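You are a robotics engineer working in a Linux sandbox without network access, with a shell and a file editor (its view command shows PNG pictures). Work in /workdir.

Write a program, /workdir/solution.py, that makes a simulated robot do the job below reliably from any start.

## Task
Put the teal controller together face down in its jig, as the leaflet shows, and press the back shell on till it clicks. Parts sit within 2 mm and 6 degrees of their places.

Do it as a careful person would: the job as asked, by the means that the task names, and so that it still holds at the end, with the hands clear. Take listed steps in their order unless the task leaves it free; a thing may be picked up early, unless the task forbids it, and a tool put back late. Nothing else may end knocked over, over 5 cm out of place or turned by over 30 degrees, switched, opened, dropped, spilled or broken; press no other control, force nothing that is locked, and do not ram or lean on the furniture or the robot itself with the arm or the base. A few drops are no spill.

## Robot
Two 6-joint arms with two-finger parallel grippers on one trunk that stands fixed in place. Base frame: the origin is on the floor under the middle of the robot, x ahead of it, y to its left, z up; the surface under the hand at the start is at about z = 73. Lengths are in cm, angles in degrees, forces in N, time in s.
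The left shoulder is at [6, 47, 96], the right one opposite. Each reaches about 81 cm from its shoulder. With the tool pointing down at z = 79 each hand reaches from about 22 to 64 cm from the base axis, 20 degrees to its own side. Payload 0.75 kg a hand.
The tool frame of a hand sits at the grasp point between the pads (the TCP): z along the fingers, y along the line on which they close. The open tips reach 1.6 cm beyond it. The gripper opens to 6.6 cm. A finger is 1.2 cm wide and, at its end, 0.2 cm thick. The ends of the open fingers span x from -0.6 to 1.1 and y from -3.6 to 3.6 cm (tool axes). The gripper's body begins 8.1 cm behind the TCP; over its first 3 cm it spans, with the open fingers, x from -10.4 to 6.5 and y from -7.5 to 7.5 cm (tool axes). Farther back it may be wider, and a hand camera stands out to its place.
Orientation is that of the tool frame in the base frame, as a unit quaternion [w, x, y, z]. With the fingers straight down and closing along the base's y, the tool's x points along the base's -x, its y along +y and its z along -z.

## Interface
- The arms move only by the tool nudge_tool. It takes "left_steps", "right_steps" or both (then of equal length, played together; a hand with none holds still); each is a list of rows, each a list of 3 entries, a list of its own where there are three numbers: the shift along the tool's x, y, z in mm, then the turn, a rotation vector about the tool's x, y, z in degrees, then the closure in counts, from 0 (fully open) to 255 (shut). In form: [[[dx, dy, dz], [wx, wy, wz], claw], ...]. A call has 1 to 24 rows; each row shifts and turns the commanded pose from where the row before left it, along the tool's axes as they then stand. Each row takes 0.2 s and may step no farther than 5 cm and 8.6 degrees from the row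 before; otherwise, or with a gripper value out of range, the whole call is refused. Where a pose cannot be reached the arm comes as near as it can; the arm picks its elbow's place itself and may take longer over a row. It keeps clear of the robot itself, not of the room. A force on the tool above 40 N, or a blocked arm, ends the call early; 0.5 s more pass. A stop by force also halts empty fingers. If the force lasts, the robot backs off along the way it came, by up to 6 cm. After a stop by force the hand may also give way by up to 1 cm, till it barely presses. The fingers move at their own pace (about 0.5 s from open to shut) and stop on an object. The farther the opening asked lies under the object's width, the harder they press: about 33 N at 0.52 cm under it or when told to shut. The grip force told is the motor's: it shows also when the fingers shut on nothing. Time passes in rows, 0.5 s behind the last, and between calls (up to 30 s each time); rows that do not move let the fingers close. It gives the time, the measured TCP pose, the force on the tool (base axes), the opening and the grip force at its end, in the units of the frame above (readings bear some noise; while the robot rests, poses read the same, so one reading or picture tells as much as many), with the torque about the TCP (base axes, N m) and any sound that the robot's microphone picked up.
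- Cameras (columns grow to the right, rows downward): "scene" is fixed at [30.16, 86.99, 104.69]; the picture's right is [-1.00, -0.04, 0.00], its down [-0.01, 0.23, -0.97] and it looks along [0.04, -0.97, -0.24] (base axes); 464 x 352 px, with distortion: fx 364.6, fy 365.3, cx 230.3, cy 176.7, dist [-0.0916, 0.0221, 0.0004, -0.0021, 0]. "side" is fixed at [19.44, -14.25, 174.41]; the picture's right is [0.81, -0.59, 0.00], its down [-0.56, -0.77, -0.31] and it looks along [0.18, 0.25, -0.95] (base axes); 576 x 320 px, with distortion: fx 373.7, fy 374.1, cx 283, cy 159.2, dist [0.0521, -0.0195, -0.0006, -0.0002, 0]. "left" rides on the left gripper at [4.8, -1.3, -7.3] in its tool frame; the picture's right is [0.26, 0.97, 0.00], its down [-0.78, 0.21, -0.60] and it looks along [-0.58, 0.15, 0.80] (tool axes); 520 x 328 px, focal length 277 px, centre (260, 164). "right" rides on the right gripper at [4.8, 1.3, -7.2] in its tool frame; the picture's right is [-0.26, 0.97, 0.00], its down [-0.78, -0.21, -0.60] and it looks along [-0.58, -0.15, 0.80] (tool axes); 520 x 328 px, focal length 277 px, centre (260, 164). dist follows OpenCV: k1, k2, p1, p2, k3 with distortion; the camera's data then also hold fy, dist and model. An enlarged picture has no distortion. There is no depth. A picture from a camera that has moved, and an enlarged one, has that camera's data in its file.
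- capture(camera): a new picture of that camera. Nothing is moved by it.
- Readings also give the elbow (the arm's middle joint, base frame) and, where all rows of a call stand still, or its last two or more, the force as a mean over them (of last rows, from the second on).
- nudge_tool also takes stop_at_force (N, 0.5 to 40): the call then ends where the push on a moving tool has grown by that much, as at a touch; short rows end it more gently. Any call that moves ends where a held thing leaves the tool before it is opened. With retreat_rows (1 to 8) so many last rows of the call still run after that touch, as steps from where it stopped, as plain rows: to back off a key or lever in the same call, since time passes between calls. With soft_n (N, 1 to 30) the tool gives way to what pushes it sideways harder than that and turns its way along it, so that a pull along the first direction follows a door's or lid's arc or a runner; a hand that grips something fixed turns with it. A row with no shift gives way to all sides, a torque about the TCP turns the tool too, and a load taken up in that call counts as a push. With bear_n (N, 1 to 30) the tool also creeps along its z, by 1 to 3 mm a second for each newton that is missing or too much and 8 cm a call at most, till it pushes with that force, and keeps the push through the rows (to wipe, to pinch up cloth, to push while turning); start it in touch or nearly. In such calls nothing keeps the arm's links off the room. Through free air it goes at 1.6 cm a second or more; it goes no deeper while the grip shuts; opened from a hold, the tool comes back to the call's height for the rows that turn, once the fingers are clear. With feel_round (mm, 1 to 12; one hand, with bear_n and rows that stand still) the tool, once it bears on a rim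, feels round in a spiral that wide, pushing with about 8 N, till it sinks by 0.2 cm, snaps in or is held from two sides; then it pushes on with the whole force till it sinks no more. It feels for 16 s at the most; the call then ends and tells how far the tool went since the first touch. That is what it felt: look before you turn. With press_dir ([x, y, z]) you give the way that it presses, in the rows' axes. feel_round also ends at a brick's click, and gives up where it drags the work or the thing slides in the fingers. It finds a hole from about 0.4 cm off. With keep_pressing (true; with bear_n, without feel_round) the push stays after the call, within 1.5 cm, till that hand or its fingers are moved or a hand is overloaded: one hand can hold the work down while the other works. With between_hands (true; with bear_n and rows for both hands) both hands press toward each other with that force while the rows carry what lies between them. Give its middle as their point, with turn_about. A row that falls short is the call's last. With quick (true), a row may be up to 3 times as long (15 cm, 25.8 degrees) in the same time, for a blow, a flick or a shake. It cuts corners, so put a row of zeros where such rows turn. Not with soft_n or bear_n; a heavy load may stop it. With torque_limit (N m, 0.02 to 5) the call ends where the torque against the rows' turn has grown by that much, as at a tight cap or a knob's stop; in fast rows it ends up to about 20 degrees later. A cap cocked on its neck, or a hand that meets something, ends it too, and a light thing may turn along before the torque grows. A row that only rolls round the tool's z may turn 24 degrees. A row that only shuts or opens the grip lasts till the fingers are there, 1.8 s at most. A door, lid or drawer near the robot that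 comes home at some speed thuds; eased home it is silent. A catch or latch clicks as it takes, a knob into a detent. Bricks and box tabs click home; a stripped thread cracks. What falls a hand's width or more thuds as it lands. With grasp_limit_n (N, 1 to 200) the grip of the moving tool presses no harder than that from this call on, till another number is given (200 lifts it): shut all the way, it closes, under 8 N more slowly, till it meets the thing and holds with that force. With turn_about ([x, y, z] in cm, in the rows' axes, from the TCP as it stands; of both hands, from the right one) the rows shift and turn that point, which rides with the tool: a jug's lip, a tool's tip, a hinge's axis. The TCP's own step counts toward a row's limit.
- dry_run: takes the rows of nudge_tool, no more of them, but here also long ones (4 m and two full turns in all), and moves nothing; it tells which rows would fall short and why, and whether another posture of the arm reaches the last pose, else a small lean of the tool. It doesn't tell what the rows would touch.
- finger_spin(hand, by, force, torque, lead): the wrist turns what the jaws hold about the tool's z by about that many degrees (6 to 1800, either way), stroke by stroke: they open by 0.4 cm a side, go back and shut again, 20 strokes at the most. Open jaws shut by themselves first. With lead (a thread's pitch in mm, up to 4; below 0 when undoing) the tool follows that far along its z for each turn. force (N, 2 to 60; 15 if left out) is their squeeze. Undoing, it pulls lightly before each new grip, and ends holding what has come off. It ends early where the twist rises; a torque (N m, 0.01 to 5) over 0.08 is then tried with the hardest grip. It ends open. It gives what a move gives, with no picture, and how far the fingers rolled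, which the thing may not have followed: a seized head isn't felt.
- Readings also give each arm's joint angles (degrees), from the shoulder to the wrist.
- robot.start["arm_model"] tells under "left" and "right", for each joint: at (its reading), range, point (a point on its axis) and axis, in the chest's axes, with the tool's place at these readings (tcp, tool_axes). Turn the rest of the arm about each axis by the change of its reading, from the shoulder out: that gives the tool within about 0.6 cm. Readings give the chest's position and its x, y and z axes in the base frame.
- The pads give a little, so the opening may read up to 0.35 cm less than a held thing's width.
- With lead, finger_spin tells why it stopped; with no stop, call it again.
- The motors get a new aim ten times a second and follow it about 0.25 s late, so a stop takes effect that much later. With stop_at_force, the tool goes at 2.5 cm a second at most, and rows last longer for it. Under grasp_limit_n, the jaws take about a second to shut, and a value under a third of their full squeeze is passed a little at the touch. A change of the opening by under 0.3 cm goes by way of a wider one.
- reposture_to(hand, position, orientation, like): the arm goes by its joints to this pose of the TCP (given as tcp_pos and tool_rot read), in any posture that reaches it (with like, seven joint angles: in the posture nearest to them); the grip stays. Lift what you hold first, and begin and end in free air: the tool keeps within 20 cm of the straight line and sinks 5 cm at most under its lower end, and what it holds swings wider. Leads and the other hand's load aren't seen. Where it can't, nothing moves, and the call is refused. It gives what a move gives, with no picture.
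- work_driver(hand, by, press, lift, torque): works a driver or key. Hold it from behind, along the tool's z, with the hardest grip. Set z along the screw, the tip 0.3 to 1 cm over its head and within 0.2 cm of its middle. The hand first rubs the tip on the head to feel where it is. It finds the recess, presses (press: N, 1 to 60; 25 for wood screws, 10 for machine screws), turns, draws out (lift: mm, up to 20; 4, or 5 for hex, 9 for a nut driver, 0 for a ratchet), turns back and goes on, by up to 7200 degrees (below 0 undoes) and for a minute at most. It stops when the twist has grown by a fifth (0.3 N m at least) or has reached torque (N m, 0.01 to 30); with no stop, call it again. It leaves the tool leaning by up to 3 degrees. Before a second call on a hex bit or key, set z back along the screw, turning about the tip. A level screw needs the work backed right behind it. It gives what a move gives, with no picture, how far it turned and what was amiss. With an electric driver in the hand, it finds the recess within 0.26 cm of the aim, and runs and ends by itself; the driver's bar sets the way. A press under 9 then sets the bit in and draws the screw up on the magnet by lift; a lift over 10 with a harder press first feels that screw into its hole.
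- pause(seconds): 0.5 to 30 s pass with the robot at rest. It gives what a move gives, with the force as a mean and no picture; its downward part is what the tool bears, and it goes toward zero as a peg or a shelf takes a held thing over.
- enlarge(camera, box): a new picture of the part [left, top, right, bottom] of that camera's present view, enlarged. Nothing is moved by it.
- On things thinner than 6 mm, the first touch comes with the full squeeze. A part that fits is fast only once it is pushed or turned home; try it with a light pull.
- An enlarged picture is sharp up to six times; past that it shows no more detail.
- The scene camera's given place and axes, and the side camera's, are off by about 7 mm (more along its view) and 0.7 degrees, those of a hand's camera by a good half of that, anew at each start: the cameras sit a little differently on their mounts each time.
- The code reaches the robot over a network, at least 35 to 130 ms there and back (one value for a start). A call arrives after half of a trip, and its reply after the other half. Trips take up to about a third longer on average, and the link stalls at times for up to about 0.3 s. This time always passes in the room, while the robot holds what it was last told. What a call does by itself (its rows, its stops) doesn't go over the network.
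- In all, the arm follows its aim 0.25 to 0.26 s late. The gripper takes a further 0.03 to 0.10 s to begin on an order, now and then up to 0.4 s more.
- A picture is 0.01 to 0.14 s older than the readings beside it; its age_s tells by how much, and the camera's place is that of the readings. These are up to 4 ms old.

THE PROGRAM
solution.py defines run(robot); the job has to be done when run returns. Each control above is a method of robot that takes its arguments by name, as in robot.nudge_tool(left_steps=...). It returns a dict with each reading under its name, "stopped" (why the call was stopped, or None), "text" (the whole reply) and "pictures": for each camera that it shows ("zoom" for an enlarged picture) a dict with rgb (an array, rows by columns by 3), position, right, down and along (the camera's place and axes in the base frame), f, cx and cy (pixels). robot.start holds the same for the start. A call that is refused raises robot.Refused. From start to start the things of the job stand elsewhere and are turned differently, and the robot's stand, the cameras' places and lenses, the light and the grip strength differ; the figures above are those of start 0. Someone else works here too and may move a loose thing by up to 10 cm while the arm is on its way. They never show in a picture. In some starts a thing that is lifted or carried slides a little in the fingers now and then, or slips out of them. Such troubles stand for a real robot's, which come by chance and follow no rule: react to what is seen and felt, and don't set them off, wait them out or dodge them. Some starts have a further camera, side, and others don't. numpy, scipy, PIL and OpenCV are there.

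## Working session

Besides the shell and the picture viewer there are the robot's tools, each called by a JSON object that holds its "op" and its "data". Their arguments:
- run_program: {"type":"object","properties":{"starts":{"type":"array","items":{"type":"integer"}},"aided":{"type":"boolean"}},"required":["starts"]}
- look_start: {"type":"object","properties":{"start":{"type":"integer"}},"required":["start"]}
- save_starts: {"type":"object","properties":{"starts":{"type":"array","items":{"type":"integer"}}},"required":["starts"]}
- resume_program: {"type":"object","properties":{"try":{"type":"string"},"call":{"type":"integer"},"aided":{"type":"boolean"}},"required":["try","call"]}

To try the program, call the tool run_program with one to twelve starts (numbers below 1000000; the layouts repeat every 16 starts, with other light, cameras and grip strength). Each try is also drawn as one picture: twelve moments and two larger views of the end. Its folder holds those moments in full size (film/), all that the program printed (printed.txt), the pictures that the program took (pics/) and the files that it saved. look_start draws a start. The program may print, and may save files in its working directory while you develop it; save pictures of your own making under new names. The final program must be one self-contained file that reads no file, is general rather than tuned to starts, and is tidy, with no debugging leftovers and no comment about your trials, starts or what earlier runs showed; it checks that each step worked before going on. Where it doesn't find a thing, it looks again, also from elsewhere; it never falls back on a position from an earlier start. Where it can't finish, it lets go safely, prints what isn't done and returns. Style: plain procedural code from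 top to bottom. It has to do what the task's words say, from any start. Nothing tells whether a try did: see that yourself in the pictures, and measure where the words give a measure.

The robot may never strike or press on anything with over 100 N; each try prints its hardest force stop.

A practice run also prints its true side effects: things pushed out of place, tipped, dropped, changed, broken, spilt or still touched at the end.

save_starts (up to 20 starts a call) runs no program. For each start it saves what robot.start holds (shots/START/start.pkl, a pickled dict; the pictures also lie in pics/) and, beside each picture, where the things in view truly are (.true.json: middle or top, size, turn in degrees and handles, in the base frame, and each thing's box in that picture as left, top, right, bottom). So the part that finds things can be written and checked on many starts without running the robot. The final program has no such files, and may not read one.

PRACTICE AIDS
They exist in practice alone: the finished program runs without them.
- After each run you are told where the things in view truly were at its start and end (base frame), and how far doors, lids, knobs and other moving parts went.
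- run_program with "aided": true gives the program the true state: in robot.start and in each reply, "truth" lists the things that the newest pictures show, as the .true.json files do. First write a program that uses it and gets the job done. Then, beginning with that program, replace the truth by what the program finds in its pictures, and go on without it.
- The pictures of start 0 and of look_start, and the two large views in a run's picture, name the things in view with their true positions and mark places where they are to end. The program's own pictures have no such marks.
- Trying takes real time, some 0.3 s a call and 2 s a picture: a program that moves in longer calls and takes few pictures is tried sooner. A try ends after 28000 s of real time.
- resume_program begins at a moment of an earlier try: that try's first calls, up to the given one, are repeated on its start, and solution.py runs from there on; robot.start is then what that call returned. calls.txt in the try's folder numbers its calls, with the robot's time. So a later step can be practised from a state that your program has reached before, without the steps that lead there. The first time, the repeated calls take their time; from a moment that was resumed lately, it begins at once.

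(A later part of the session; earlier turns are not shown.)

```bash
cd /workdir && cat mfit.py && cat cal2.py && cat lay.py && ls runs runs/006_start4 | head -120
```

```text
"""Offline: fit parametric models to many views."""
from tools import *
from scipy.optimize import least_squares
def rrect(a,b,r,n=3,c=(0,0)):
    P=[]
    for k,(sx,sy) in enumerate([(1,1),(-1,1),(-1,-1),(1,-1)]):
        t=np.radians(90*k+np.linspace(0,90,n+1)); P.append(np.c_[c[0]+sx*(a-r)+r*np.cos(t),c[1]+sy*(b-r)+r*np.sin(t)])
    return np.vstack(P)
def circ(x,y,r,n=24):
    t=np.arange(n)*2*np.pi/n; return np.c_[x+r*np.cos(t),y+r*np.sin(t)]
def box(x0,x1,y0,y1): return np.array([[x0,y0],[x1,y0],[x1,y1],[x0,y1]],float)
def cross(a,b,x=0):
    q=np.array([[a,-b],[a,b],[b,b]]); return np.vstack([q@rv([0,0,90*k])[:2,:2].T for k in range(4)])+[x,0]
def loop(poly,z): 
    P=np.c_[poly,np.full(len(poly),z)]; return np.stack([P,np.roll(P,-1,0)],1)
def ups(poly,z0,z1): return np.stack([np.c_[poly,np.full(len(poly),z0)],np.c_[poly,np.full(len(poly),z1)]],1)
def hmap(solids,S=60,H=(9.5,5.5)):
    sh=(int(2*H[1]*S),int(2*H[0]*S)); hi=np.full(sh,-9,'f4'); lo=np.full(sh,-9,'f4')
    for poly,z0,z1 in solids:
        q=[np.round(((poly+H)*S-.5)*16).astype('i4')]; cv2.fillPoly(hi,q,float(z1),shift=4); cv2.fillPoly(lo,q,float(z0),shift=4)
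    k=np.ones((3,3)); return cv2.dilate(lo,k),cv2.erode(hi,k),S,np.array(H)
def hidden(hm,P,eye):
    lo,hi,S,H=hm; d=eye-P; d/=np.linalg.norm(d,axis=1)[:,None]
    Q=P[:,None]+d[:,None]*np.arange(.05,3.5,.03)[None,:,None]
    i=np.clip(((Q[...,1]+H[1])*S).astype(int),0,hi.shape[0]-1); j=np.clip(((Q[...,0]+H[0])*S).astype(int),0,hi.shape[1]-1)
    return ((Q[...,2]<hi[i,j]-.01)&(Q[...,2]>lo[i,j])).any(1)
def sampling(segs,step):
    L=np.linalg.norm(segs[:,1]-segs[:,0],axis=1); n=np.maximum(1,np.round(L/step)).astype(int)
    i=np.repeat(np.arange(len(L)),n); f=np.concatenate([(np.arange(k)+.5)/k for k in n]); return i,f
def pts(segs,smp):
    i,f=smp; d=segs[i,1]-segs[i,0]; return segs[i,0]+d*f[:,None],d/np.linalg.norm(d,axis=1)[:,None]
def edges(img,u,n,reach):
    o=np.arange(-reach-4,reach+5); t=n[:,::-1]*[1,-1]; A=0
    for a in(-1.5,0,1.5):
        q=(u[:,None]+n[:,None]*o[None,:,None]+t[:,None]*a-.5).astype('f4'); A=A+cv2.remap(img,q[...,0],q[...,1],cv2.INTER_LINEAR,borderMode=cv2.BORDER_REPLICATE)/3
    g=(A[:,5:-3]-A[:,3:-5])/2; wide=(A[:,8:]-A[:,:-8])/8
    lev=(A[:,5:-3]+A[:,3:-5]).mean(2)/2+20
    m=np.linalg.norm(g,axis=2); sharp=np.linalg.norm(g-wide,axis=2)/lev
    pk=(m[:,1:-1]>=m[:,:-2])&(m[:,1:-1]>m[:,2:])
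    sub=.5*(m[:,:-2]-m[:,2:])/np.minimum(m[:,:-2]-2*m[:,1:-1]+m[:,2:],-1e-6)
    s=sharp[:,1:-1]; return o[5:-5]+np.where(pk,sub,0),pk*s**2/(s**2+.05**2)
def dpose(x): return pose(x[:3],Rot.from_rotvec(x[3:]).as_matrix())
def finger_mask(pic):
    h=pic['hand']; M=np.zeros((328,520),'u1')
    polys={'left':[[(0,135),(192,96),(196,135),(105,328),(0,328)],[(358,138),(520,215),(520,328),(380,328),(342,165)]],'right':[[(0,190),(180,118),(196,148),(160,328),(0,328)],[(348,72),(520,82),(520,328),(470,328),(348,105)]]}[h]
    for q in polys: cv2.fillPoly(M,[np.array(q)],1)
    return cv2.dilate(M,np.ones((15,15)))
def usable(pic,C):
    u=pix(pic,C); w=np.c_[260+276.7*C[:,0]/C[:,2],164+276.7*C[:,1]/C[:,2]].astype(int)
    M=finger_mask(pic); good=(u[:,0]>4)&(u[:,0]<516)&(u[:,1]>4)&(u[:,1]<324)
    return good&(M[np.clip(w[:,1],0,327),np.clip(w[:,0],0,519)]==0)
def normals(pic,T,P,t):
    u=pix(pic,apply(T,P)); d=pix(pic,apply(T,P+t*.01))-u; d/=np.linalg.norm(d,axis=1)[:,None]+1e-9
    return u,d[:,::-1]*[1,-1]
def coarse(pic,T,P,t,R=1.2,st=.12,yaws=(-4,-2,0,2,4)):
    img=pic['img']; b=cv2.GaussianBlur(img,(0,0),1.); gx=cv2.Sobel(b,-1,1,0)/8; gy=cv2.Sobel(b,-1,0,1)/8; lev=b.mean(2)+20
    E=[]
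    for k in range(8):
        a=k*np.pi/8; g=np.linalg.norm(gx*np.cos(a)+gy*np.sin(a),axis=2)/lev; g2=np.linalg.norm(-gx*np.sin(a)+gy*np.cos(a),axis=2)/lev
        g=np.maximum(g-g2,0); e=(g*g/(g*g+.06**2)).astype('f4'); sg=st*pic['f']/T[2,3]*.6
        E.append(cv2.GaussianBlur(e,(0,0),sg)-cv2.GaussianBlur(e,(0,0),sg*4))
    E=np.array(E); u,n=normals(pic,T,P,t); k=np.round(np.arctan2(n[:,1],n[:,0])/np.pi*8).astype(int)%8
    g=np.arange(-R,R+1e-6,st); D=np.array([[x,y,0] for x in g for y in g]); best=(-9,)
    for sc in (-.6,-.3,0,.3,.6):
      T0=pose(T[:3,3]/np.linalg.norm(T[:3,3])*sc)@T
      for y in yaws:
        Q=apply(T0,P@rv([0,0,y]).T)[None]+(D@T0[:3,:3].T)[:,None]; u=pix(pic,Q).astype(int)
        s=E[k[None],np.clip(u[...,1],0,327),np.clip(u[...,0],0,519)].mean(1); j=s.argmax()
        if s[j]>best[0]: best=(s[j],T0@pose(D[j],rv([0,0,y])))
    return best[1]
def match(pic,T,P,t,sig):
    u,n=normals(pic,T,P,t); o,s=edges(pic['img'],u,n,int(3*sig)+3)
    w=s*np.exp(-.5*(o/sig)**2); W=w.sum(1); off=(w*o).sum(1)/(W+1e-9)
    return u+n*off[:,None],n,W/(W+.15),off
def fit(model,par,free,pics,Ts,step=.15,sigs=(4,3,2,1.5,1.2,1,1),prior=.05,docoarse=True,rotprior=3.):
    par=dict(par); segs,sol=model(par); smp=sampling(segs,step); Ts=list(Ts); T0=list(Ts); p0=np.array([par[k] for k in free])
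    def vis(pic,T,P,hm): return usable(pic,apply(T,P))&~hidden(hm,P,inv(T)[:3,3])
    P,t=pts(segs,smp); hm=hmap(sol)
    if docoarse:
        for i,pic in enumerate(pics):
            v=np.flatnonzero(vis(pic,Ts[i],P,hm)); v=v[::max(1,len(v)//250)]; Ts[i]=coarse(pic,Ts[i],P[v],t[v])
    for it,sig in enumerate(sigs):
      for rep in range(3):
        segs,sol=model(par); P,t=pts(segs,smp); hm=hmap(sol); nf=len(free); dP=[]
        for k in free: q=dict(par); q[k]+=1e-3; dP.append(pts(model(q)[0],smp)[0])
        n_=nf+6*len(pics); Hs=np.zeros((n_,n_)); b=np.zeros(n_); st=[]
        for i,pic in enumerate(pics):
            T=Ts[i]; v=vis(pic,T,P,hm)
            if v.sum()<5: Hs[nf+6*i:nf+6*i+6,nf+6*i:nf+6*i+6]+=np.eye(6); continue
            tg,n,w,off=match(pic,T,P[v],t[v],sig); u=pix(pic,apply(T,P[v])); J=np.zeros((v.sum(),n_))
            for k in range(nf): J[:,k]=((pix(pic,apply(T,dP[k][v]))-u)*n).sum(1)/1e-3
            for k in range(6): J[:,nf+6*i+k]=((pix(pic,apply(T@dpose(np.eye(6)[k]*1e-4),P[v]))-u)*n).sum(1)/1e-4
            Hs+=J.T@(J*w[:,None])/sig**2; b+=J.T@(w*off)/sig**2; st.append((w.mean(),np.sqrt((w*off**2).sum()/w.sum())))
            e=Rot.from_matrix(T[:3,:3].T@T0[i][:3,:3]).as_rotvec(); k=nf+6*i+3; pw=1/np.radians(rotprior)**2*10
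            Hs[k:k+3,k:k+3]+=np.eye(3)*pw; b[k:k+3]+=e*pw; Hs[k-3:k,k-3:k]+=np.eye(3)*10
        pw=1/prior**2*(1 if it>0 else 1e4); Hs[:nf,:nf]+=np.eye(nf)*pw; b[:nf]+=(p0-[par[k] for k in free])*pw
        x=np.linalg.solve(Hs,b)
        for k in range(nf): par[free[k]]+=x[k]
        for i in range(len(pics)): Ts[i]=Ts[i]@dpose(x[nf+6*i:nf+6*i+6])
    print({k:round(float(par[k]),3) for k in free}); print(np.round(st,2).T.tolist())
    return par,Ts
def draw(pic,T,model,par,sc=2,gain=.7):
    segs,sol=model(par); P,t=pts(segs,sampling(segs,.1)); v=usable(pic,apply(T,P))&~hidden(hmap(sol),P,inv(T)[:3,3])
    im=cv2.resize((255*(pic['rgb'][...,::-1]/255.)**gain).astype('u1'),None,fx=sc,fy=sc,interpolation=cv2.INTER_CUBIC)
    for u in pix(pic,apply(T,P[v])): cv2.circle(im,(int((u[0]*sc-.5)*16),int((u[1]*sc-.5)*16)),12,(0,0,255),-1,shift=4)
    return im
def views(name,d='runs/006_start4/',s=4):
    pics=[load(f) for f in sorted(glob.glob(d+name.replace(' ','_')+'_*z.pkl'))]
    for p in pics:
        p['img']=p['rgb'].astype('f4'); p['hand']='left' if np.linalg.norm(p['position']-p['read']['left_tcp_pos'])<10 else 'right'
    return pics,[inv(camT(p))@tpose(truth(s)[name]) for p in pics]
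from m4 import *
np.set_printoptions(precision=2,suppress=True,linewidth=200)
data=load('v/cal.pkl')
def chain(h,q):
    a=SG[h]*q; ax=[];o=[]
    R=rv([0,0,a[0]]); ax.append(R[:,2]); o.append(SH[h])
    R=R@rv([0,a[1],0]); ax.append(R[:,1]); o.append(SH[h]); p=SH[h]+R@[5.955,0,30]; e=p
    R=R@rv([0,a[2]-90,0]); ax.append(R[:,1]); o.append(p); p=p+R@[30,0,0]
    R=R@rv([a[3],0,0]); ax.append(R[:,0]); o.append(p)
    R=R@rv([0,a[4],0]); ax.append(R[:,1]); o.append(p)
    R=R@rv([a[5],0,0]); ax.append(R[:,0]); o.append(p)
    ms=[(.8,(SH[h]+e)/2+0*e,2),(.6,e+(p-e)*.5,3),(.9,p+R@[9,0,.5],6)]
    tau=np.array([sum(m*9.81*np.cross(c-o[j],[0,0,-1])@ax[j]/100 for m,c,k in ms if j<k) for j in range(6)])*SG[h]
    return tau
def model(h,q,x,M):
    t=chain(h,q); p,R=fk(h,q+x[:6]+x[6:12]*t+x[24:30]*np.tanh(t/.05))
    return pose(x[12:15]+SH[h],rv(x[15:18]))@pose(-SH[h])@pose(p,R)@M@pose(x[18:21],rv(x[21:24]))
for h in('right','left'):
  D=[d for i,d in enumerate(data[h]) if not(h=='right' and i==17)]
  M=D[0][2].copy(); M[:3,3]=np.mean([d[2][:3,3] for d in D],0); names=sorted({d[0] for d in D})
  for nm,sg in (('offsets+mount',[2]*6+[1e-4]*6+[1e-4]*6+[.3]*3+[.4]*3+[1e-4]*6),('+base',[2]*6+[1e-4]*6+[1]*6+[.3]*3+[.4]*3+[1e-4]*6),('+flex',[2]*6+[1]*6+[1]*6+[.3]*3+[.4]*3+[1e-4]*6),('+lash',[2]*6+[1]*6+[1]*6+[.3]*3+[.4]*3+[.5]*6)):
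    sg=np.array(sg+[.03,.03,.03,.3]*len(names))
    def res(y,raw=False):
        x=y*sg; out=[]
        for n,q,_,T,O in D:
            k=30+4*names.index(n); E=inv(O@pose(x[k:k+3],rv([0,0,x[k+3]])))@model(h,q,x,M)@T
            out.append(np.r_[O[:3,:3]@E[:3,3],O[:3,:3]@vr(E[:3,:3])])
        out=np.array(out)
        return out if raw else np.r_[(out/[.04,.04,.04,.15,.15,.15]).ravel(),y]
    y=least_squares(res,np.zeros(len(sg))).x; x=y*sg
    print(h,nm,'rms',np.sqrt((res(y,True)**2).mean(0)).round(3)); print('   off',x[:6],'flex',x[6:12],'base',x[12:18],'mount',x[18:24],'lash',x[24:30])
  if h=='right': print(res(y,True))
import json,glob,pickle
for s in range(16):
    T={}
    for f in glob.glob(f'shots/{s}/pics/*.true.json'):
        for t in json.load(open(f))['things']: T[t['name']]=t
    st=pickle.load(open(f'shots/{s}/start.pkl','rb'))
    print(s,list(st['pictures']),st['left_tcp_pos'],st['right_tcp_pos'],st['chest position'],st['pictures']['scene']['position'],st['pictures']['left']['f'],st['pictures']['left']['rgb'].shape)
    print('   ','; '.join(f"{n[:12]} {t['centre'][0]:.0f},{t['centre'][1]:.0f},{t['centre'][2]} {t['yaw']:.0f}" for n,t in T.items()))
runs:
002_start0
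003_start0
004_start0
005_start0
006_start4
007_start4
008_start21
008_start4

runs/006_start4:
back_shell_0w.pkl
back_shell_0w.png
back_shell_0z.pkl
back_shell_0z.png
back_shell_1w.pkl
back_shell_1w.png
back_shell_1z.pkl
back_shell_1z.png
back_shell_2w.pkl
back_shell_2w.png
back_shell_2z.pkl
back_shell_2z.png
back_shell_3w.pkl
back_shell_3w.png
back_shell_3z.pkl
back_shell_3z.png
back_shell_4w.pkl
back_shell_4w.png
back_shell_4z.pkl
back_shell_4z.png
back_shell_5w.pkl
back_shell_5w.png
back_shell_5z.pkl
back_shell_5z.png
back_shell_6w.pkl
back_shell_6w.png
back_shell_6z.pkl
back_shell_6z.png
back_shell_7w.pkl
back_shell_7w.png
back_shell_7z.pkl
back_shell_7z.png
back_shell_8w.pkl
back_shell_8w.png
back_shell_8z.pkl
back_shell_8z.png
back_shell_9w.pkl
back_shell_9w.png
back_shell_9z.pkl
back_shell_9z.png
calls.txt
controller_jig_0w.pkl
controller_jig_0w.png
controller_jig_0z.pkl
controller_jig_0z.png
controller_jig_1w.pkl
controller_jig_1w.png
controller_jig_1z.pkl
controller_jig_1z.png
controller_jig_2w.pkl
controller_jig_2w.png
controller_jig_2z.pkl
controller_jig_2z.png
controller_jig_3w.pkl
controller_jig_3w.png
controller_jig_3z.pkl
controller_jig_3z.png
controller_jig_4w.pkl
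controller_jig_4w.png
controller_jig_4z.pkl
controller_jig_4z.png
controller_jig_5w.pkl
controller_jig_5w.png
controller_jig_5z.pkl
controller_jig_5z.png
direction_key_0w.pkl
direction_key_0w.png
direction_key_0z.pkl
direction_key_0z.png
direction_key_1w.pkl
direction_key_1w.png
direction_key_1z.pkl
direction_key_1z.png
direction_key_2w.pkl
direction_key_2w.png
direction_key_2z.pkl
direction_key_2z.png
direction_key_3w.pkl
direction_key_3w.png
direction_key_3z.pkl
direction_key_3z.png
direction_key_4w.pkl
direction_key_4w.png
direction_key_4z.pkl
direction_key_4z.png
direction_key_5w.pkl
direction_key_5w.png
direction_key_5z.pkl
direction_key_5z.png
direction_key_6w.pkl
direction_key_6w.png
direction_key_6z.pkl
direction_key_6z.png
direction_key_7w.pkl
direction_key_7w.png
direction_key_7z.pkl
direction_key_7z.png
direction_key_8w.pkl
direction_key_8w.png
direction_key_8z.pkl
direction_key_8z.png
direction_key_9w.pkl
direction_key_9w.png
direction_key_9z.pkl
direction_key_9z.png
film
film.png
front_shell_0w.pkl
front_shell_0w.png
```

View /workdir/start0/pics/000_side.png

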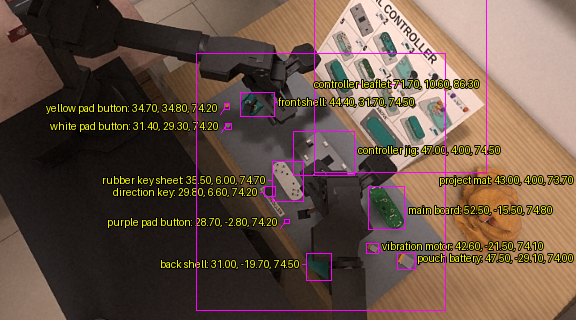

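View /workdir/start0/pics/000_left.png

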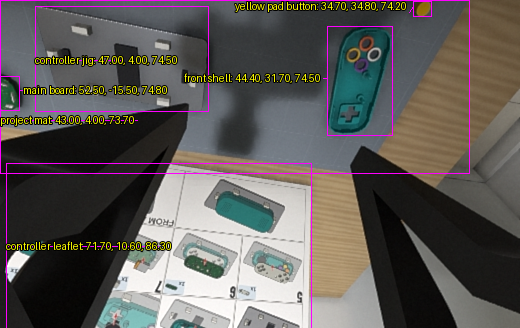

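```bash
cd /workdir && python3 lay.py && cat m4.py m5.py && ls runs/006_start4/*.pkl | sed 's/_[0-9]*[wz].pkl//' | sort | uniq -c; ls runs/005_start0; cat solution.py; cat shots/0/pics/000_side.true.json | head -60
```

```text
0 ['scene', 'right', 'left', 'side'] [37.93, 17.4, 100.05] [33.87, -9.77, 103.43] [0.01, -0.0, 95.99] [ 30.16  86.99 104.69] 276.7 (328, 520, 3)
    controller j 47,4,74.5 -90; front shell 44,32,74.5 12; orange pad b 36,-4,74.2 -67; white pad bu 31,29,74.2 97; purple pad b 29,-3,74.2 150; yellow pad b 35,35,74.2 -3; direction ke 30,7,74.2 160; rubber key s 36,6,74.7 -94; main board 52,-16,74.8 -97; pouch batter 48,-29,74.0 110; vibration mo 43,-22,74.1 112; back shell 31,-20,74.5 -66; project mat 43,4,73.7 -90; controller l 72,11,86.3 -93
1 ['scene', 'right', 'left', 'side'] [34.12, 24.02, 103.86] [35.04, -3.92, 101.42] [0.01, -0.0, 96.01] [  6.27  94.19 123.81] 276.7 (328, 520, 3)
    controller j 58,23,74.5 -83; front shell 59,44,74.5 -95; orange pad b 34,29,74.2 -47; white pad bu 33,16,74.2 -56; purple pad b 48,34,74.2 85; yellow pad b 44,34,74.2 -111; direction ke 47,22,74.2 85; rubber key s 40,21,74.7 -94; main board 58,-0,74.8 -97; pouch batter 50,-13,74.0 87; vibration mo 43,10,74.1 -14; back shell 41,-6,74.5 120; project mat 48,19,73.7 -90
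2 ['scene', 'right', 'left', 'side'] [33.43, 11.13, 99.42] [37.55, -18.15, 97.82] [-0.01, 0.01, 96.0] [ 23.47  67.26 113.17] 276.7 (328, 520, 3)
    controller j 57,-6,74.5 107; front shell 57,16,74.5 -176; orange pad b 46,22,74.2 78; white pad bu 51,8,74.2 149; purple pad b 44,3,74.2 -37; yellow pad b 30,10,73.6 91; direction ke 45,14,74.2 93; rubber key s 40,-9,74.7 -94; main board 58,-30,74.8 -97; pouch batter 50,-21,74.0 85; vibration mo 53,-44,74.1 -168; back shell 36,-28,74.5 95; project mat 48,-11,73.7 -90; controller l 78,-10,86.3 -89
3 ['scene', 'right', 'left', 'side'] [33.0, 12.55, 104.3] [32.27, -14.23, 102.82] [0.02, -0.0, 96.0] [ 17.04  69.75 121.43] 276.7 (328, 520, 3)
    controller j 52,-6,74.5 -90; front shell 58,13,74.5 -84; orange pad b 36,22,74.2 168; white pad bu 50,20,74.2 -149; purple pad b 38,29,74.2 75; yellow pad b 36,6,74.2 23; direction ke 32,-8,74.1 -84; rubber key s 40,-4,74.7 -94; main board 58,-26,74.8 -97; pouch batter 60,-6,74.0 -31; vibration mo 36,-14,74.1 -36; back shell 50,-32,74.5 -91; project mat 48,-6,73.7 -90
4 ['scene', 'right', 'left', 'side'] [27.52, 8.83, 105.75] [38.24, -23.18, 103.14] [-0.0, -0.01, 96.0] [ 68.99  70.92 109.64] 276.7 (328, 520, 3)
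    controller j 47,-6,74.5 -90; front shell 44,9,74.5 4; orange pad b 38,25,74.2 -31; white pad bu 32,27,74.2 -180; purple pad b 29,-4,74.2 -15; yellow pad b 35,18,74.2 -51; direction ke 33,10,74.2 -94; rubber key s 36,-4,74.7 -94; main board 52,-26,74.8 -97; pouch batter 47,-38,74.0 -2; vibration mo 51,-37,74.1 57; back shell 31,-26,74.5 124; project mat 43,-6,73.7 -90; controller l 70,-0,86.3 -90
5 ['scene', 'right', 'left', 'side'] [37.37, 18.57, 98.72] [38.09, -16.93, 99.12] [0.0, 0.0, 96.03] [  6.73  77.82 116.4 ] 276.7 (328, 520, 3)
    controller j 47,-6,74.5 -90; front shell 54,22,74.5 165; orange pad b 33,19,74.2 132; white pad bu 27,4,74.2 15; purple pad b 37,28,74.2 -26; yellow pad b 42,19,74.2 15; direction ke 56,-8,74.2 -166; rubber key s 36,-4,74.7 -94; main board 52,-26,74.8 -97; pouch batter 31,9,74.0 -125; vibration mo 45,-20,74.1 -146; back shell 33,-34,74.5 -108; project mat 43,-6,73.7 -90; controller l 70,-10,86.3 -91
6 ['scene', 'right', 'left', 'side'] [41.87, 29.93, 97.57] [34.33, -7.83, 100.0] [-0.01, -0.01, 96.02] [ 11.67 -74.21 119.61] 276.7 (328, 520, 3)
    controller j 53,7,74.5 91; front shell 36,31,74.5 -125; orange pad b 52,25,74.2 -70; white pad bu 54,29,74.2 55; purple pad b 34,-2,74.2 34; yellow pad b 60,-2,74.2 91; direction ke 48,27,74.2 3; rubber key s 40,1,74.7 -94; main board 58,-20,74.8 -97; pouch batter 34,-17,74.0 161; vibration mo 45,-10,74.1 73; back shell 36,-28,74.5 63; project mat 48,-1,73.7 -90
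7 ['scene', 'right', 'left', 'side'] [28.74, 0.13, 94.27] [32.06, -33.97, 102.22] [-0.01, -0.01, 95.99] [ 19.36 -83.97 122.66] 276.7 (328, 520, 3)
    controller j 47,-11,74.5 -90; front shell 34,23,74.5 -49; orange pad b 44,12,74.2 53; white pad bu 30,-13,74.2 -178; purple pad b 39,-18,74.2 168; yellow pad b 41,1,74.2 24; direction ke 32,9,74.2 47; rubber key s 36,-9,74.7 -94; main board 52,-30,74.8 -97; pouch batter 43,-41,74.0 -34; vibration mo 29,-32,74.1 -152; back shell 41,-29,74.5 -95; project mat 43,-11,73.7 -90
8 ['scene', 'right', 'left', 'side'] [30.41, 18.1, 107.42] [34.23, -8.23, 99.85] [-0.0, -0.01, 96.0] [  6.37  70.87 122.11] 276.7 (328, 520, 3)
    controller j 54,-8,74.5 94; front shell 51,23,74.5 41; orange pad b 46,-4,74.2 -81; white pad bu 34,14,74.2 157; purple pad b 36,-20,74.2 -44; yellow pad b 62,-4,74.2 95; direction ke 55,10,74.2 92; rubber key s 40,-4,74.7 -94; main board 58,-26,74.8 -97; pouch batter 50,9,74.0 163; vibration mo 37,-15,74.1 -57; back shell 37,-31,74.5 -142; project mat 48,-6,73.7 -90
9 ['scene', 'right', 'left', 'side'] [33.48, 11.16, 104.83] [31.09, -16.78, 105.66] [0.01, 0.01, 95.99] [  7.7  -88.5  114.02] 276.7 (328, 520, 3)
    controller j 47,-6,74.5 -90; front shell 53,17,74.5 -77; orange pad b 31,5,74.2 148; white pad bu 27,-8,74.2 -57; purple pad b 40,16,74.2 -122; yellow pad b 46,8,74.2 35; direction ke 29,21,74.2 -177; rubber key s 36,-4,74.7 -94; main board 52,-26,74.8 -97; pouch batter 44,-27,74.0 -20; vibration mo 34,-15,74.1 -150; back shell 33,-34,74.5 35; project mat 43,-6,73.7 -90
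10 ['scene', 'right', 'left', 'side'] [32.24, 14.4, 101.06] [32.07, -14.51, 103.15] [-0.01, -0.02, 96.01] [ 21.74  71.71 107.5 ] 276.7 (328, 520, 3)
    controller j 55,-8,74.5 -80; front shell 59,11,74.5 -102; orange pad b 46,-23,74.2 25; white pad bu 32,-0,74.2 -69; purple pad b 36,19,74.2 28; yellow pad b 30,-4,73.6 -104; direction ke 46,18,74.2 -17; rubber key s 40,-4,74.7 -94; main board 58,-26,74.8 -97; pouch batter 36,6,74.0 148; vibration mo 50,-37,74.1 -61; back shell 40,-35,74.5 88; project mat 48,-6,73.7 -90
11 ['scene', 'right', 'left', 'side'] [32.25, 14.4, 101.45] [26.59, -11.31, 107.34] [-0.02, 0.01, 96.01] [ 11.59 -80.72 106.86] 276.7 (328, 520, 3)
    controller j 57,-6,74.5 -90; front shell 55,23,74.5 102; orange pad b 39,21,74.2 -97; white pad bu 44,24,74.2 74; purple pad b 41,-7,74.2 171; yellow pad b 67,-13,74.2 106; direction ke 46,6,74.2 6; rubber key s 46,-4,74.7 -94; main board 62,-26,74.8 -97; pouch batter 38,-17,74.0 -49; vibration mo 45,-35,74.1 46; back shell 45,-28,74.5 -177; project mat 53,-6,73.7 -90
12 ['scene', 'right', 'left', 'side'] [33.01, 12.56, 102.7] [36.33, -20.47, 99.98] [-0.0, 0.01, 96.01] [ 18.63  74.01 123.4 ] 276.7 (328, 520, 3)
    controller j 46,4,74.5 -102; front shell 45,25,74.5 101; orange pad b 28,-12,74.2 -142; white pad bu 37,13,74.2 -153; purple pad b 52,18,74.2 13; yellow pad b 30,17,74.2 -177; direction ke 56,0,74.2 -23; rubber key s 36,-4,74.7 -94; main board 52,-26,74.8 -97; pouch batter 51,-36,74.0 -118; vibration mo 35,-15,74.1 -108; back shell 34,-30,74.5 -162; project mat 43,-6,73.7 -90; controller l 72,4,86.3 -87
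13 ['scene', 'right', 'left', 'side'] [34.59, 6.32, 97.08] [34.58, -23.42, 106.31] [0.0, 0.0, 95.99] [ 21.82  73.52 111.72] 276.7 (328, 520, 3)
    controller j 52,-11,74.5 -90; front shell 58,8,74.5 -84; orange pad b 42,12,74.2 21; white pad bu 32,18,74.2 -54; purple pad b 32,13,74.2 43; yellow pad b 44,18,74.2 -122; direction ke 32,3,74.0 -101; rubber key s 40,-9,74.7 -94; main board 58,-30,74.8 -97; pouch batter 52,-41,74.0 158; vibration mo 45,-42,74.1 116; back shell 35,-34,74.5 87; project mat 48,-11,73.7 -90
14 ['scene', 'right', 'left', 'side'] [32.33, 14.23, 101.77] [32.46, -13.8, 102.09] [0.0, 0.01, 96.0] [ 20.39  80.88 106.33] 276.7 (328, 520, 3)
    controller j 52,-1,74.5 -90; front shell 43,31,74.5 -172; orange pad b 60,26,74.2 94; white pad bu 33,-3,74.2 24; purple pad b 41,-8,74.2 117; yellow pad b 50,21,74.2 -77; direction ke 33,22,74.2 -155; rubber key s 40,1,74.7 -94; main board 58,-20,74.8 -97; pouch batter 46,-17,74.0 20; vibration mo 64,-25,74.0 -38; back shell 54,-33,74.5 163; project mat 48,-1,73.7 -90
15 ['scene', 'right', 'left', 'side'] [31.36, 16.3, 105.28] [31.72, -15.55, 105.72] [0.02, 0.02, 95.99] [ 21.65  74.52 121.36] 276.7 (328, 520, 3)
    controller j 52,-1,74.5 -90; front shell 58,18,74.5 -84; orange pad b 38,25,74.2 166; white pad bu 46,27,74.2 87; purple pad b 43,10,74.2 100; yellow pad b 52,28,74.2 -19; direction ke 31,-2,74.0 -29; rubber key s 40,1,74.7 -94; main board 58,-20,74.8 -97; pouch batter 40,-28,74.0 107; vibration mo 38,-8,74.1 -19; back shell 38,-17,74.5 -161; project mat 48,-1,73.7 -90
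from m3 import *
def post(p,s,L):
    # in post axes: u along the face, v outward from the shell's face
    prof=np.array([[0,p['h']],[0,p['qs']],[p['qc'],p['qh']],[p['qt'],p['qh']],[p['qt'],p['h']]]); S=[]
    for e in(-L,L):
        P=np.c_[np.full(5,e),prof]; S.append(np.stack([P[:-1],P[1:]],1))
    S.append(np.array([[[-L,v,z],[L,v,z]] for v,z in prof[1:4]]))
    return np.vstack(S)
def jig(p):
    S,sol=jig0(p); S=[S]; sol=[s for s in sol if s[2]!=1.6]
    for s in(-1,1):
        E=post(p,s,p['ql']); S.append(np.stack([s*(p['qx']+E[...,1]),E[...,0],E[...,2]],-1))
        sol+=[(box(s*p['qx'],s*(p['qx']+p['qt']),-p['ql'],p['ql']),0,p['qs']),(box(s*(p['qx']+p['qc']),s*(p['qx']+p['qt']),-p['ql'],p['ql']),0,p['qh'])]
        for t in(-1,1):
            S.append(np.stack([s*p['qm']+E[...,0],t*(p['qy']+E[...,1]),E[...,2]],-1)); x0,x1=s*p['qm']-p['ql'],s*p['qm']+p['ql']
            sol+=[(box(x0,x1,t*p['qy'],t*(p['qy']+p['qt'])),0,p['qs']),(box(x0,x1,t*(p['qy']+p['qc']),t*(p['qy']+p['qt'])),0,p['qh'])]
    return np.vstack(S),sol
def sheet2(p):
    o=rrect(p['a'],p['b'],p['r']); S=[loop(o,p['h'])]; sol=[(o,0,p['h'])]
    for s in(-1,1):
        S.append(loop(circ(s*1.6,.9,p['pr'],12),p['h']))
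        for x,y in((1,0),(-1,0),(0,1),(0,-1)):
            d=1.25 if s<0 else .9; c=(s*4+x*d,y*d); S+=[loop(circ(*c,p['dr'],12),p['dh']),loop(circ(*c,p['mr'],12),p['mh'])]
    return np.vstack(S),sol
def board2(p):
    o=rrect(p['a'],p['b'],p['r']); S=[loop(o,p['h'])]; sol=[(o,0,p['h'])]
    for s in(-1,1):
        S+=[loop(circ(s*1.6,.9,.3,12),p['h']),loop(circ(s*1.6,.9,p['gr'],12),p['h'])]
    for k in '1234': S.append(loop(box(p['x'+k]-p['w'+k],p['x'+k]+p['w'+k],p['y'+k]-p['d'+k],p['y'+k]+p['d'+k]),p['ch']))
    for c,a,b,l,m in((p['bx'],p['ba'],p['bb'],p['bl'],p['bm']),(p['mx'],p['ma'],p['mb'],p['ml'],p['mm'])):
        for s in(-1,1):
            S.append(ups(np.array([[c+s*a,-p['el']],[c+s*a,p['el']]]),p['wh'],p['wh']+1)[:,0][None])
            for e in(-1,1): S.append(np.array([[[c+s*(a-.2),e*p['el'],p['wh']-.1],[c+s*a,e*p['el'],p['wh']]]]))
            for t in(-1,1):
                S.append(np.array([[[c+s*l,t*b,p['wh']],[c+s*m,t*b,p['wh']]]]))
                for e in(l,m): S.append(np.array([[[c+s*e,t*(b-.15),p['wh']-.1],[c+s*e,t*b,p['wh']]]]))
    return np.vstack(S),sol
if __name__=='__main__':
    ims=[]
    for n,m,upd,fix in[('controller jig',jig,dict(h=.5,ph=1.,qs=1.55,qc=.35,qh=1.9,qt=.8,ql=.7,qx=7.08,qy=2.98,qm=4.1),['qh']),('rubber key sheet',sheet2,dict(a=6,b=2.2,h=.15,dh=.4,mr=.4,mh=.38,r=1.8),['dh']),('main board',board2,dict(a=6.3,b=2.4,h=.16,gr=.44,r=1.9,ch=.26,x1=0,y1=-.8,w1=.45,d1=.45,x2=0,y2=1.2,w2=.3,d2=.2,x3=1.5,y3=-1.3,w3=.25,d3=.2,x4=4.2,y4=1.7,w4=.35,d4=.17,bx=-4,ba=2.08,bb=1.55,bl=1.,bm=1.75,mx=4.2,ma=1.55,mb=.95,ml=.75,mm=1.3,el=.6,wh=.5),['h'])]:
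        pics,Ts=views(n); par,T2=load('v/'+n.split()[-1]+'.pkl')
        if m is jig: par.update(upd)
        else: par={**({k:par[k] for k in('pr','dr')} if m is sheet2 else {}),**upd}; T2=[T@pose([0,0,-.14]) for T in T2]
        par,T2=fit(m,par,[k for k in par if k not in fix],pics,T2,prior=.1,docoarse=False,sigs=(3,2,2,1.5,1,1,.8),step=.1); pickle.dump((par,T2),open('v/'+n.split()[-1]+'2.pkl','wb'))
        ims+=[draw(pics[i],T2[i],m,par,1.8) for i in(1,3)]
    cv2.imwrite('v/b.png',mont(ims,2))
from m4 import *
np.set_printoptions(precision=3,suppress=True,linewidth=200)
d='runs/007_start4/'
# corners read off the montage (x,y in montage px, scale 1.15): outer-near, inner-near, inner-far for the image-left finger, then the image-right finger
obs={('left',0):[(72,65),(79,66),(77,128),(526,175),(518,173),(489,221)],('left',120):[(779,91),(787,93),(781,153),(1028,152),(1020,151),(997,204)],('left',200):[(1449,109),(1458,111),(1446,170),(1560,137),(1551,135),(1532,190)],
('right',0):[(65,549),(73,548),(99,595),(487,442),(478,444),(483,506)],('right',120):[(751,529),(759,526),(779,578),(984,468),(974,470),(986,530)],('right',200):[(1411,513),(1420,510),(1438,565),(1515,486),(1506,488),(1522,546)]}
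pics={k:load(d+f'f_{k[0]}_{k[1]}z.pkl') for k in obs}
cal=load('v/cal.pkl'); M0={}
for h,x in(('left',[.1,-.24,.3,-.25,.06,.11]),('right',[.25,-.07,-.37,.04,.37,.21])):
    D=cal[h]; M=D[0][2].copy(); M[:3,3]=np.mean([q[2][:3,3] for q in D],0); M0[h]=M@pose(x[:3],rv(x[3:])); print(h,M0[h][:3,3])
def res(x):
    r=[]
    for (h,c),U in obs.items():
        p=pics[h,c]; g=6.6*(1-c/255)/2+x[4]; U=np.array(U,float); U=(U-[598*[0,120,200].index(c),377*(h=='right')])/1.15
        P=np.array([[X,s*Y,Z] for s in(-1,1) for X,Y,Z in((x[0],g+x[3],x[2]),(x[0],g,x[2]),(x[1],g,x[2]))])
        M=pose(x[5:8] if h=='left' else x[8:11])@M0[h]; r.append((pix(p,apply(inv(M),P))-U).ravel())
    return np.r_[np.concatenate(r),x[5:11]/.02]
s=least_squares(res,[.6,-.6,1.6,.2,0,0,0,0,0,0,0]); print(s.x,np.abs(s.fun).max(),s.fun.std())
pickle.dump({h:pose(s.x[5:8] if h=='left' else s.x[8:11])@M0[h] for h in M0},open('v/M.pkl','wb'))
     20 runs/006_start4/back_shell
     12 runs/006_start4/controller_jig
     20 runs/006_start4/direction_key
     18 runs/006_start4/front_shell
     20 runs/006_start4/main_board
     18 runs/006_start4/pouch_battery
     18 runs/006_start4/rubber_key_sheet
     20 runs/006_start4/vibration_motor
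     18 runs/006_start4/yellow_pad_button
calls.txt
film
film.png
fing0.pkl
fing0.png
fing1.pkl
fing1.png
fing2.pkl
fing2.png
fing3.pkl
fing3.png
grip0.pkl
grip0.png
grip1.pkl
grip1.png
grip2.pkl
grip2.png
grip3.pkl
grip3.png
gripz0.pkl
gripz0.png
gripz1.pkl
gripz1.png
gripz2.pkl
gripz2.png
gripz3.pkl
gripz3.png
leaf0.pkl
leaf0.png
leaf1.pkl
leaf1.png
panel_00.pkl
panel_00.png
panel_01.pkl
panel_01.png
panel_02.pkl
panel_02.png
panel_03.pkl
panel_03.png
panel_10.pkl
panel_10.png
panel_11.pkl
panel_11.png
panel_12.pkl
panel_12.png
panel_13.pkl
panel_13.png
pics
printed.txt
solution.py
x.pkl
x.png
import sys; sys.path.insert(0,'/workdir')
from dev import *
def run(robot):
    D=Dev(robot); T=D.T; log=[]
    def rec(h,tag):
        log.append(dict(tag=tag,h=h,cmd=ik(h,*D.cmd[h]),cp=D.cmd[h][0].copy(),q=ik(h,*D.pose(h)),qr=joints(D.r,h),p=D.pose(h)[0],F=D.r[h+'_ft_force'],t=D.r['time_s'],op=D.r[h+'_opening'],ff=D.r[h+'_finger_force']))
    h='right'; D.go('left',[28,40,102],down(0))
    rng=np.random.default_rng(0)
    P=np.array([47,-6,82.]); R=down(-90,-20); D.go(h,[45,-8,90],R); D.go(h,P,R); rec(h,'start'); q0=ik(h,P,R); print(q0)
    def jgo(qs,**kw): return D.rows(h,[(*fk(h,q),110) for q in qs],**kw)
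    for j in range(6):
        for a in(1.5,-1.5,1.5,1.2,.9,.6,.3,0,-.3,0):
            jgo([q0+np.eye(6)[j]*a*(2 if j>2 else 1)]*2); rec(h,f'j{j}')
    for k in range(12):
        P1=P+rng.uniform(-1,1,3); q1=ik(h,P1,R); amp=np.array([.8,.8,-1.2,1.5,1.5,1.5])*(1 if k<6 else .6)
        jgo([q1]+[q1+amp*(-1)**(i//2)*(1-(i//2)/8) for i in range(16)]+[q1]); rec(h,'dither')
    D.r=robot.pause(seconds=3); rec(h,'wait'); D.r=robot.pause(seconds=10); rec(h,'wait')
    D.go(h,P+[0,0,2]); rec(h,'up'); 
    for k in range(3): D.r=robot.pause(seconds=3); rec(h,'wait')
    pickle.dump(log,open('log.pkl','wb'))
{"time_s": 0.0, "things": [{"name": "controller jig", "centre": [47.0, 4.0, 74.5], "size": [17.6, 9.2, 1.9], "yaw": -90.0, "tilt": 0, "foot_top_z": [73.6, 75.5], "box": [293, 131, 354, 175]}, {"name": "front shell", "centre": [44.4, 31.7, 74.5], "size": [14.0, 5.8, 1.9], "yaw": 12.0, "tilt": 0, "foot_top_z": [73.6, 75.5], "box": [240, 92, 274, 116]}, {"name": "orange pad button", "centre": [35.9, -4.3, 74.2], "size": [1.4, 1.4, 1.2], "yaw": -67.0, "tilt": 0, "foot_top_z": [73.6, 74.8]}, {"name": "white pad button", "centre": [31.4, 29.3, 74.2], "size": [1.4, 1.4, 1.2], "yaw": 97.0, "tilt": 0, "foot_top_z": [73.6, 74.8], "box": [225, 123, 231, 129]}, {"name": "purple pad button", "centre": [28.7, -2.8, 74.2], "size": [1.4, 1.4, 1.2], "yaw": 150.0, "tilt": 0, "foot_top_z": [73.6, 74.8], "box": [284, 219, 289, 223]}, {"name": "yellow pad button", "centre": [34.7, 34.8, 74.2], "size": [1.4, 1.4, 1.2], "yaw": -3.0, "tilt": 0, "foot_top_z": [73.6, 74.8], "box": [224, 103, 229, 109]}, {"name": "direction key", "centre": [29.8, 6.6, 74.2], "size": [2.9, 2.9, 1.2], "yaw": 160.0, "tilt": 0, "foot_top_z": [73.6, 74.8], "box": [264, 186, 275, 196]}, {"name": "rubber key sheet", "centre":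 [35.5, 6.0, 74.7], "size": [12.0, 4.4, 0.4], "yaw": -94.0, "tilt": 0, "foot_top_z": [74.5, 74.9], "box": [272, 161, 303, 201]}, {"name": "main board", "centre": [52.5, -15.5, 74.8], "size": [12.6, 4.8, 0.5], "yaw": -97.0, "tilt": 0, "foot_top_z": [74.5, 75.0], "box": [368, 186, 404, 229]}, {"name": "pouch battery", "centre": [47.5, -29.1, 74.0], "size": [3.6, 2.6, 0.8], "yaw": 110.0, "tilt": 0, "foot_top_z": [73.6, 74.4], "box": [397, 253, 415, 269]}, {"name": "vibration motor", "centre": [42.6, -21.5, 74.1], "size": [2.6, 1.4, 1.0], "yaw": 112.0, "tilt": 0, "foot_top_z": [73.6, 74.6], "box": [366, 243, 378, 253]}, {"name": "back shell", "centre": [31.0, -19.7, 74.5], "size": [14.0, 5.8, 1.7], "yaw": -66.0, "tilt": 0, "foot_top_z": [73.6, 75.3], "box": [306, 253, 331, 280]}, {"name": "project mat", "centre": [43.0, 4.0, 73.7], "size": [72.0, 32.0, 1.5], "yaw": -90.0, "tilt": 0, "foot_top_z": [73.0, 74.5], "box": [196, 53, 445, 310]}, {"name": "controller leaflet", "centre": [71.7, 10.6, 86.3], "size": [42.0, 19.3, 26.5], "yaw": -93.0, "tilt": 0, "foot_top_z": [73.0, 99.5], "box": [314, -5, 486, 172]}]}
```

```bash
cd /workdir && cat mont.py; python3 mont.py v/a.png 4 0.75 runs/006_start4/{yellow_pad_button,direction_key,pouch_battery,vibration_motor,back_shell}_{0,2,4,7}z.png; python3 mont.py v/b.png 4 0.75 runs/005_start0/panel_*.png
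```

```text
import sys,cv2,numpy as np
def mont(ims,cols=3,scale=1.0,labels=None):
    ims=[cv2.imread(i) if isinstance(i,str) else i for i in ims]
    ims=[cv2.resize(i,None,fx=scale,fy=scale,interpolation=cv2.INTER_CUBIC if scale>1 else cv2.INTER_AREA) if scale!=1 else i for i in ims]
    h=max(i.shape[0] for i in ims);w=max(i.shape[1] for i in ims)
    rows=(len(ims)+cols-1)//cols
    out=np.zeros((rows*h,cols*w,3),np.uint8)
    for k,i in enumerate(ims):
        if i.ndim==2: i=cv2.cvtColor(i,cv2.COLOR_GRAY2BGR)
        y,x=k//cols*h,k%cols*w
        out[y:y+i.shape[0],x:x+i.shape[1]]=i
        if labels: cv2.putText(out,str(labels[k]),(x+3,y+12),0,0.42,(0,255,255),1)
    return out
if __name__=='__main__':
    o,c,s=sys.argv[1],int(sys.argv[2]),float(sys.argv[3])
    fs=sys.argv[4:]
    cv2.imwrite(o,mont(fs,c,s,[f.split('/')[-3][-10:]+'/'+f.split('/')[-1][:-4] if f.count('/')>1 else f for f in fs]))
```

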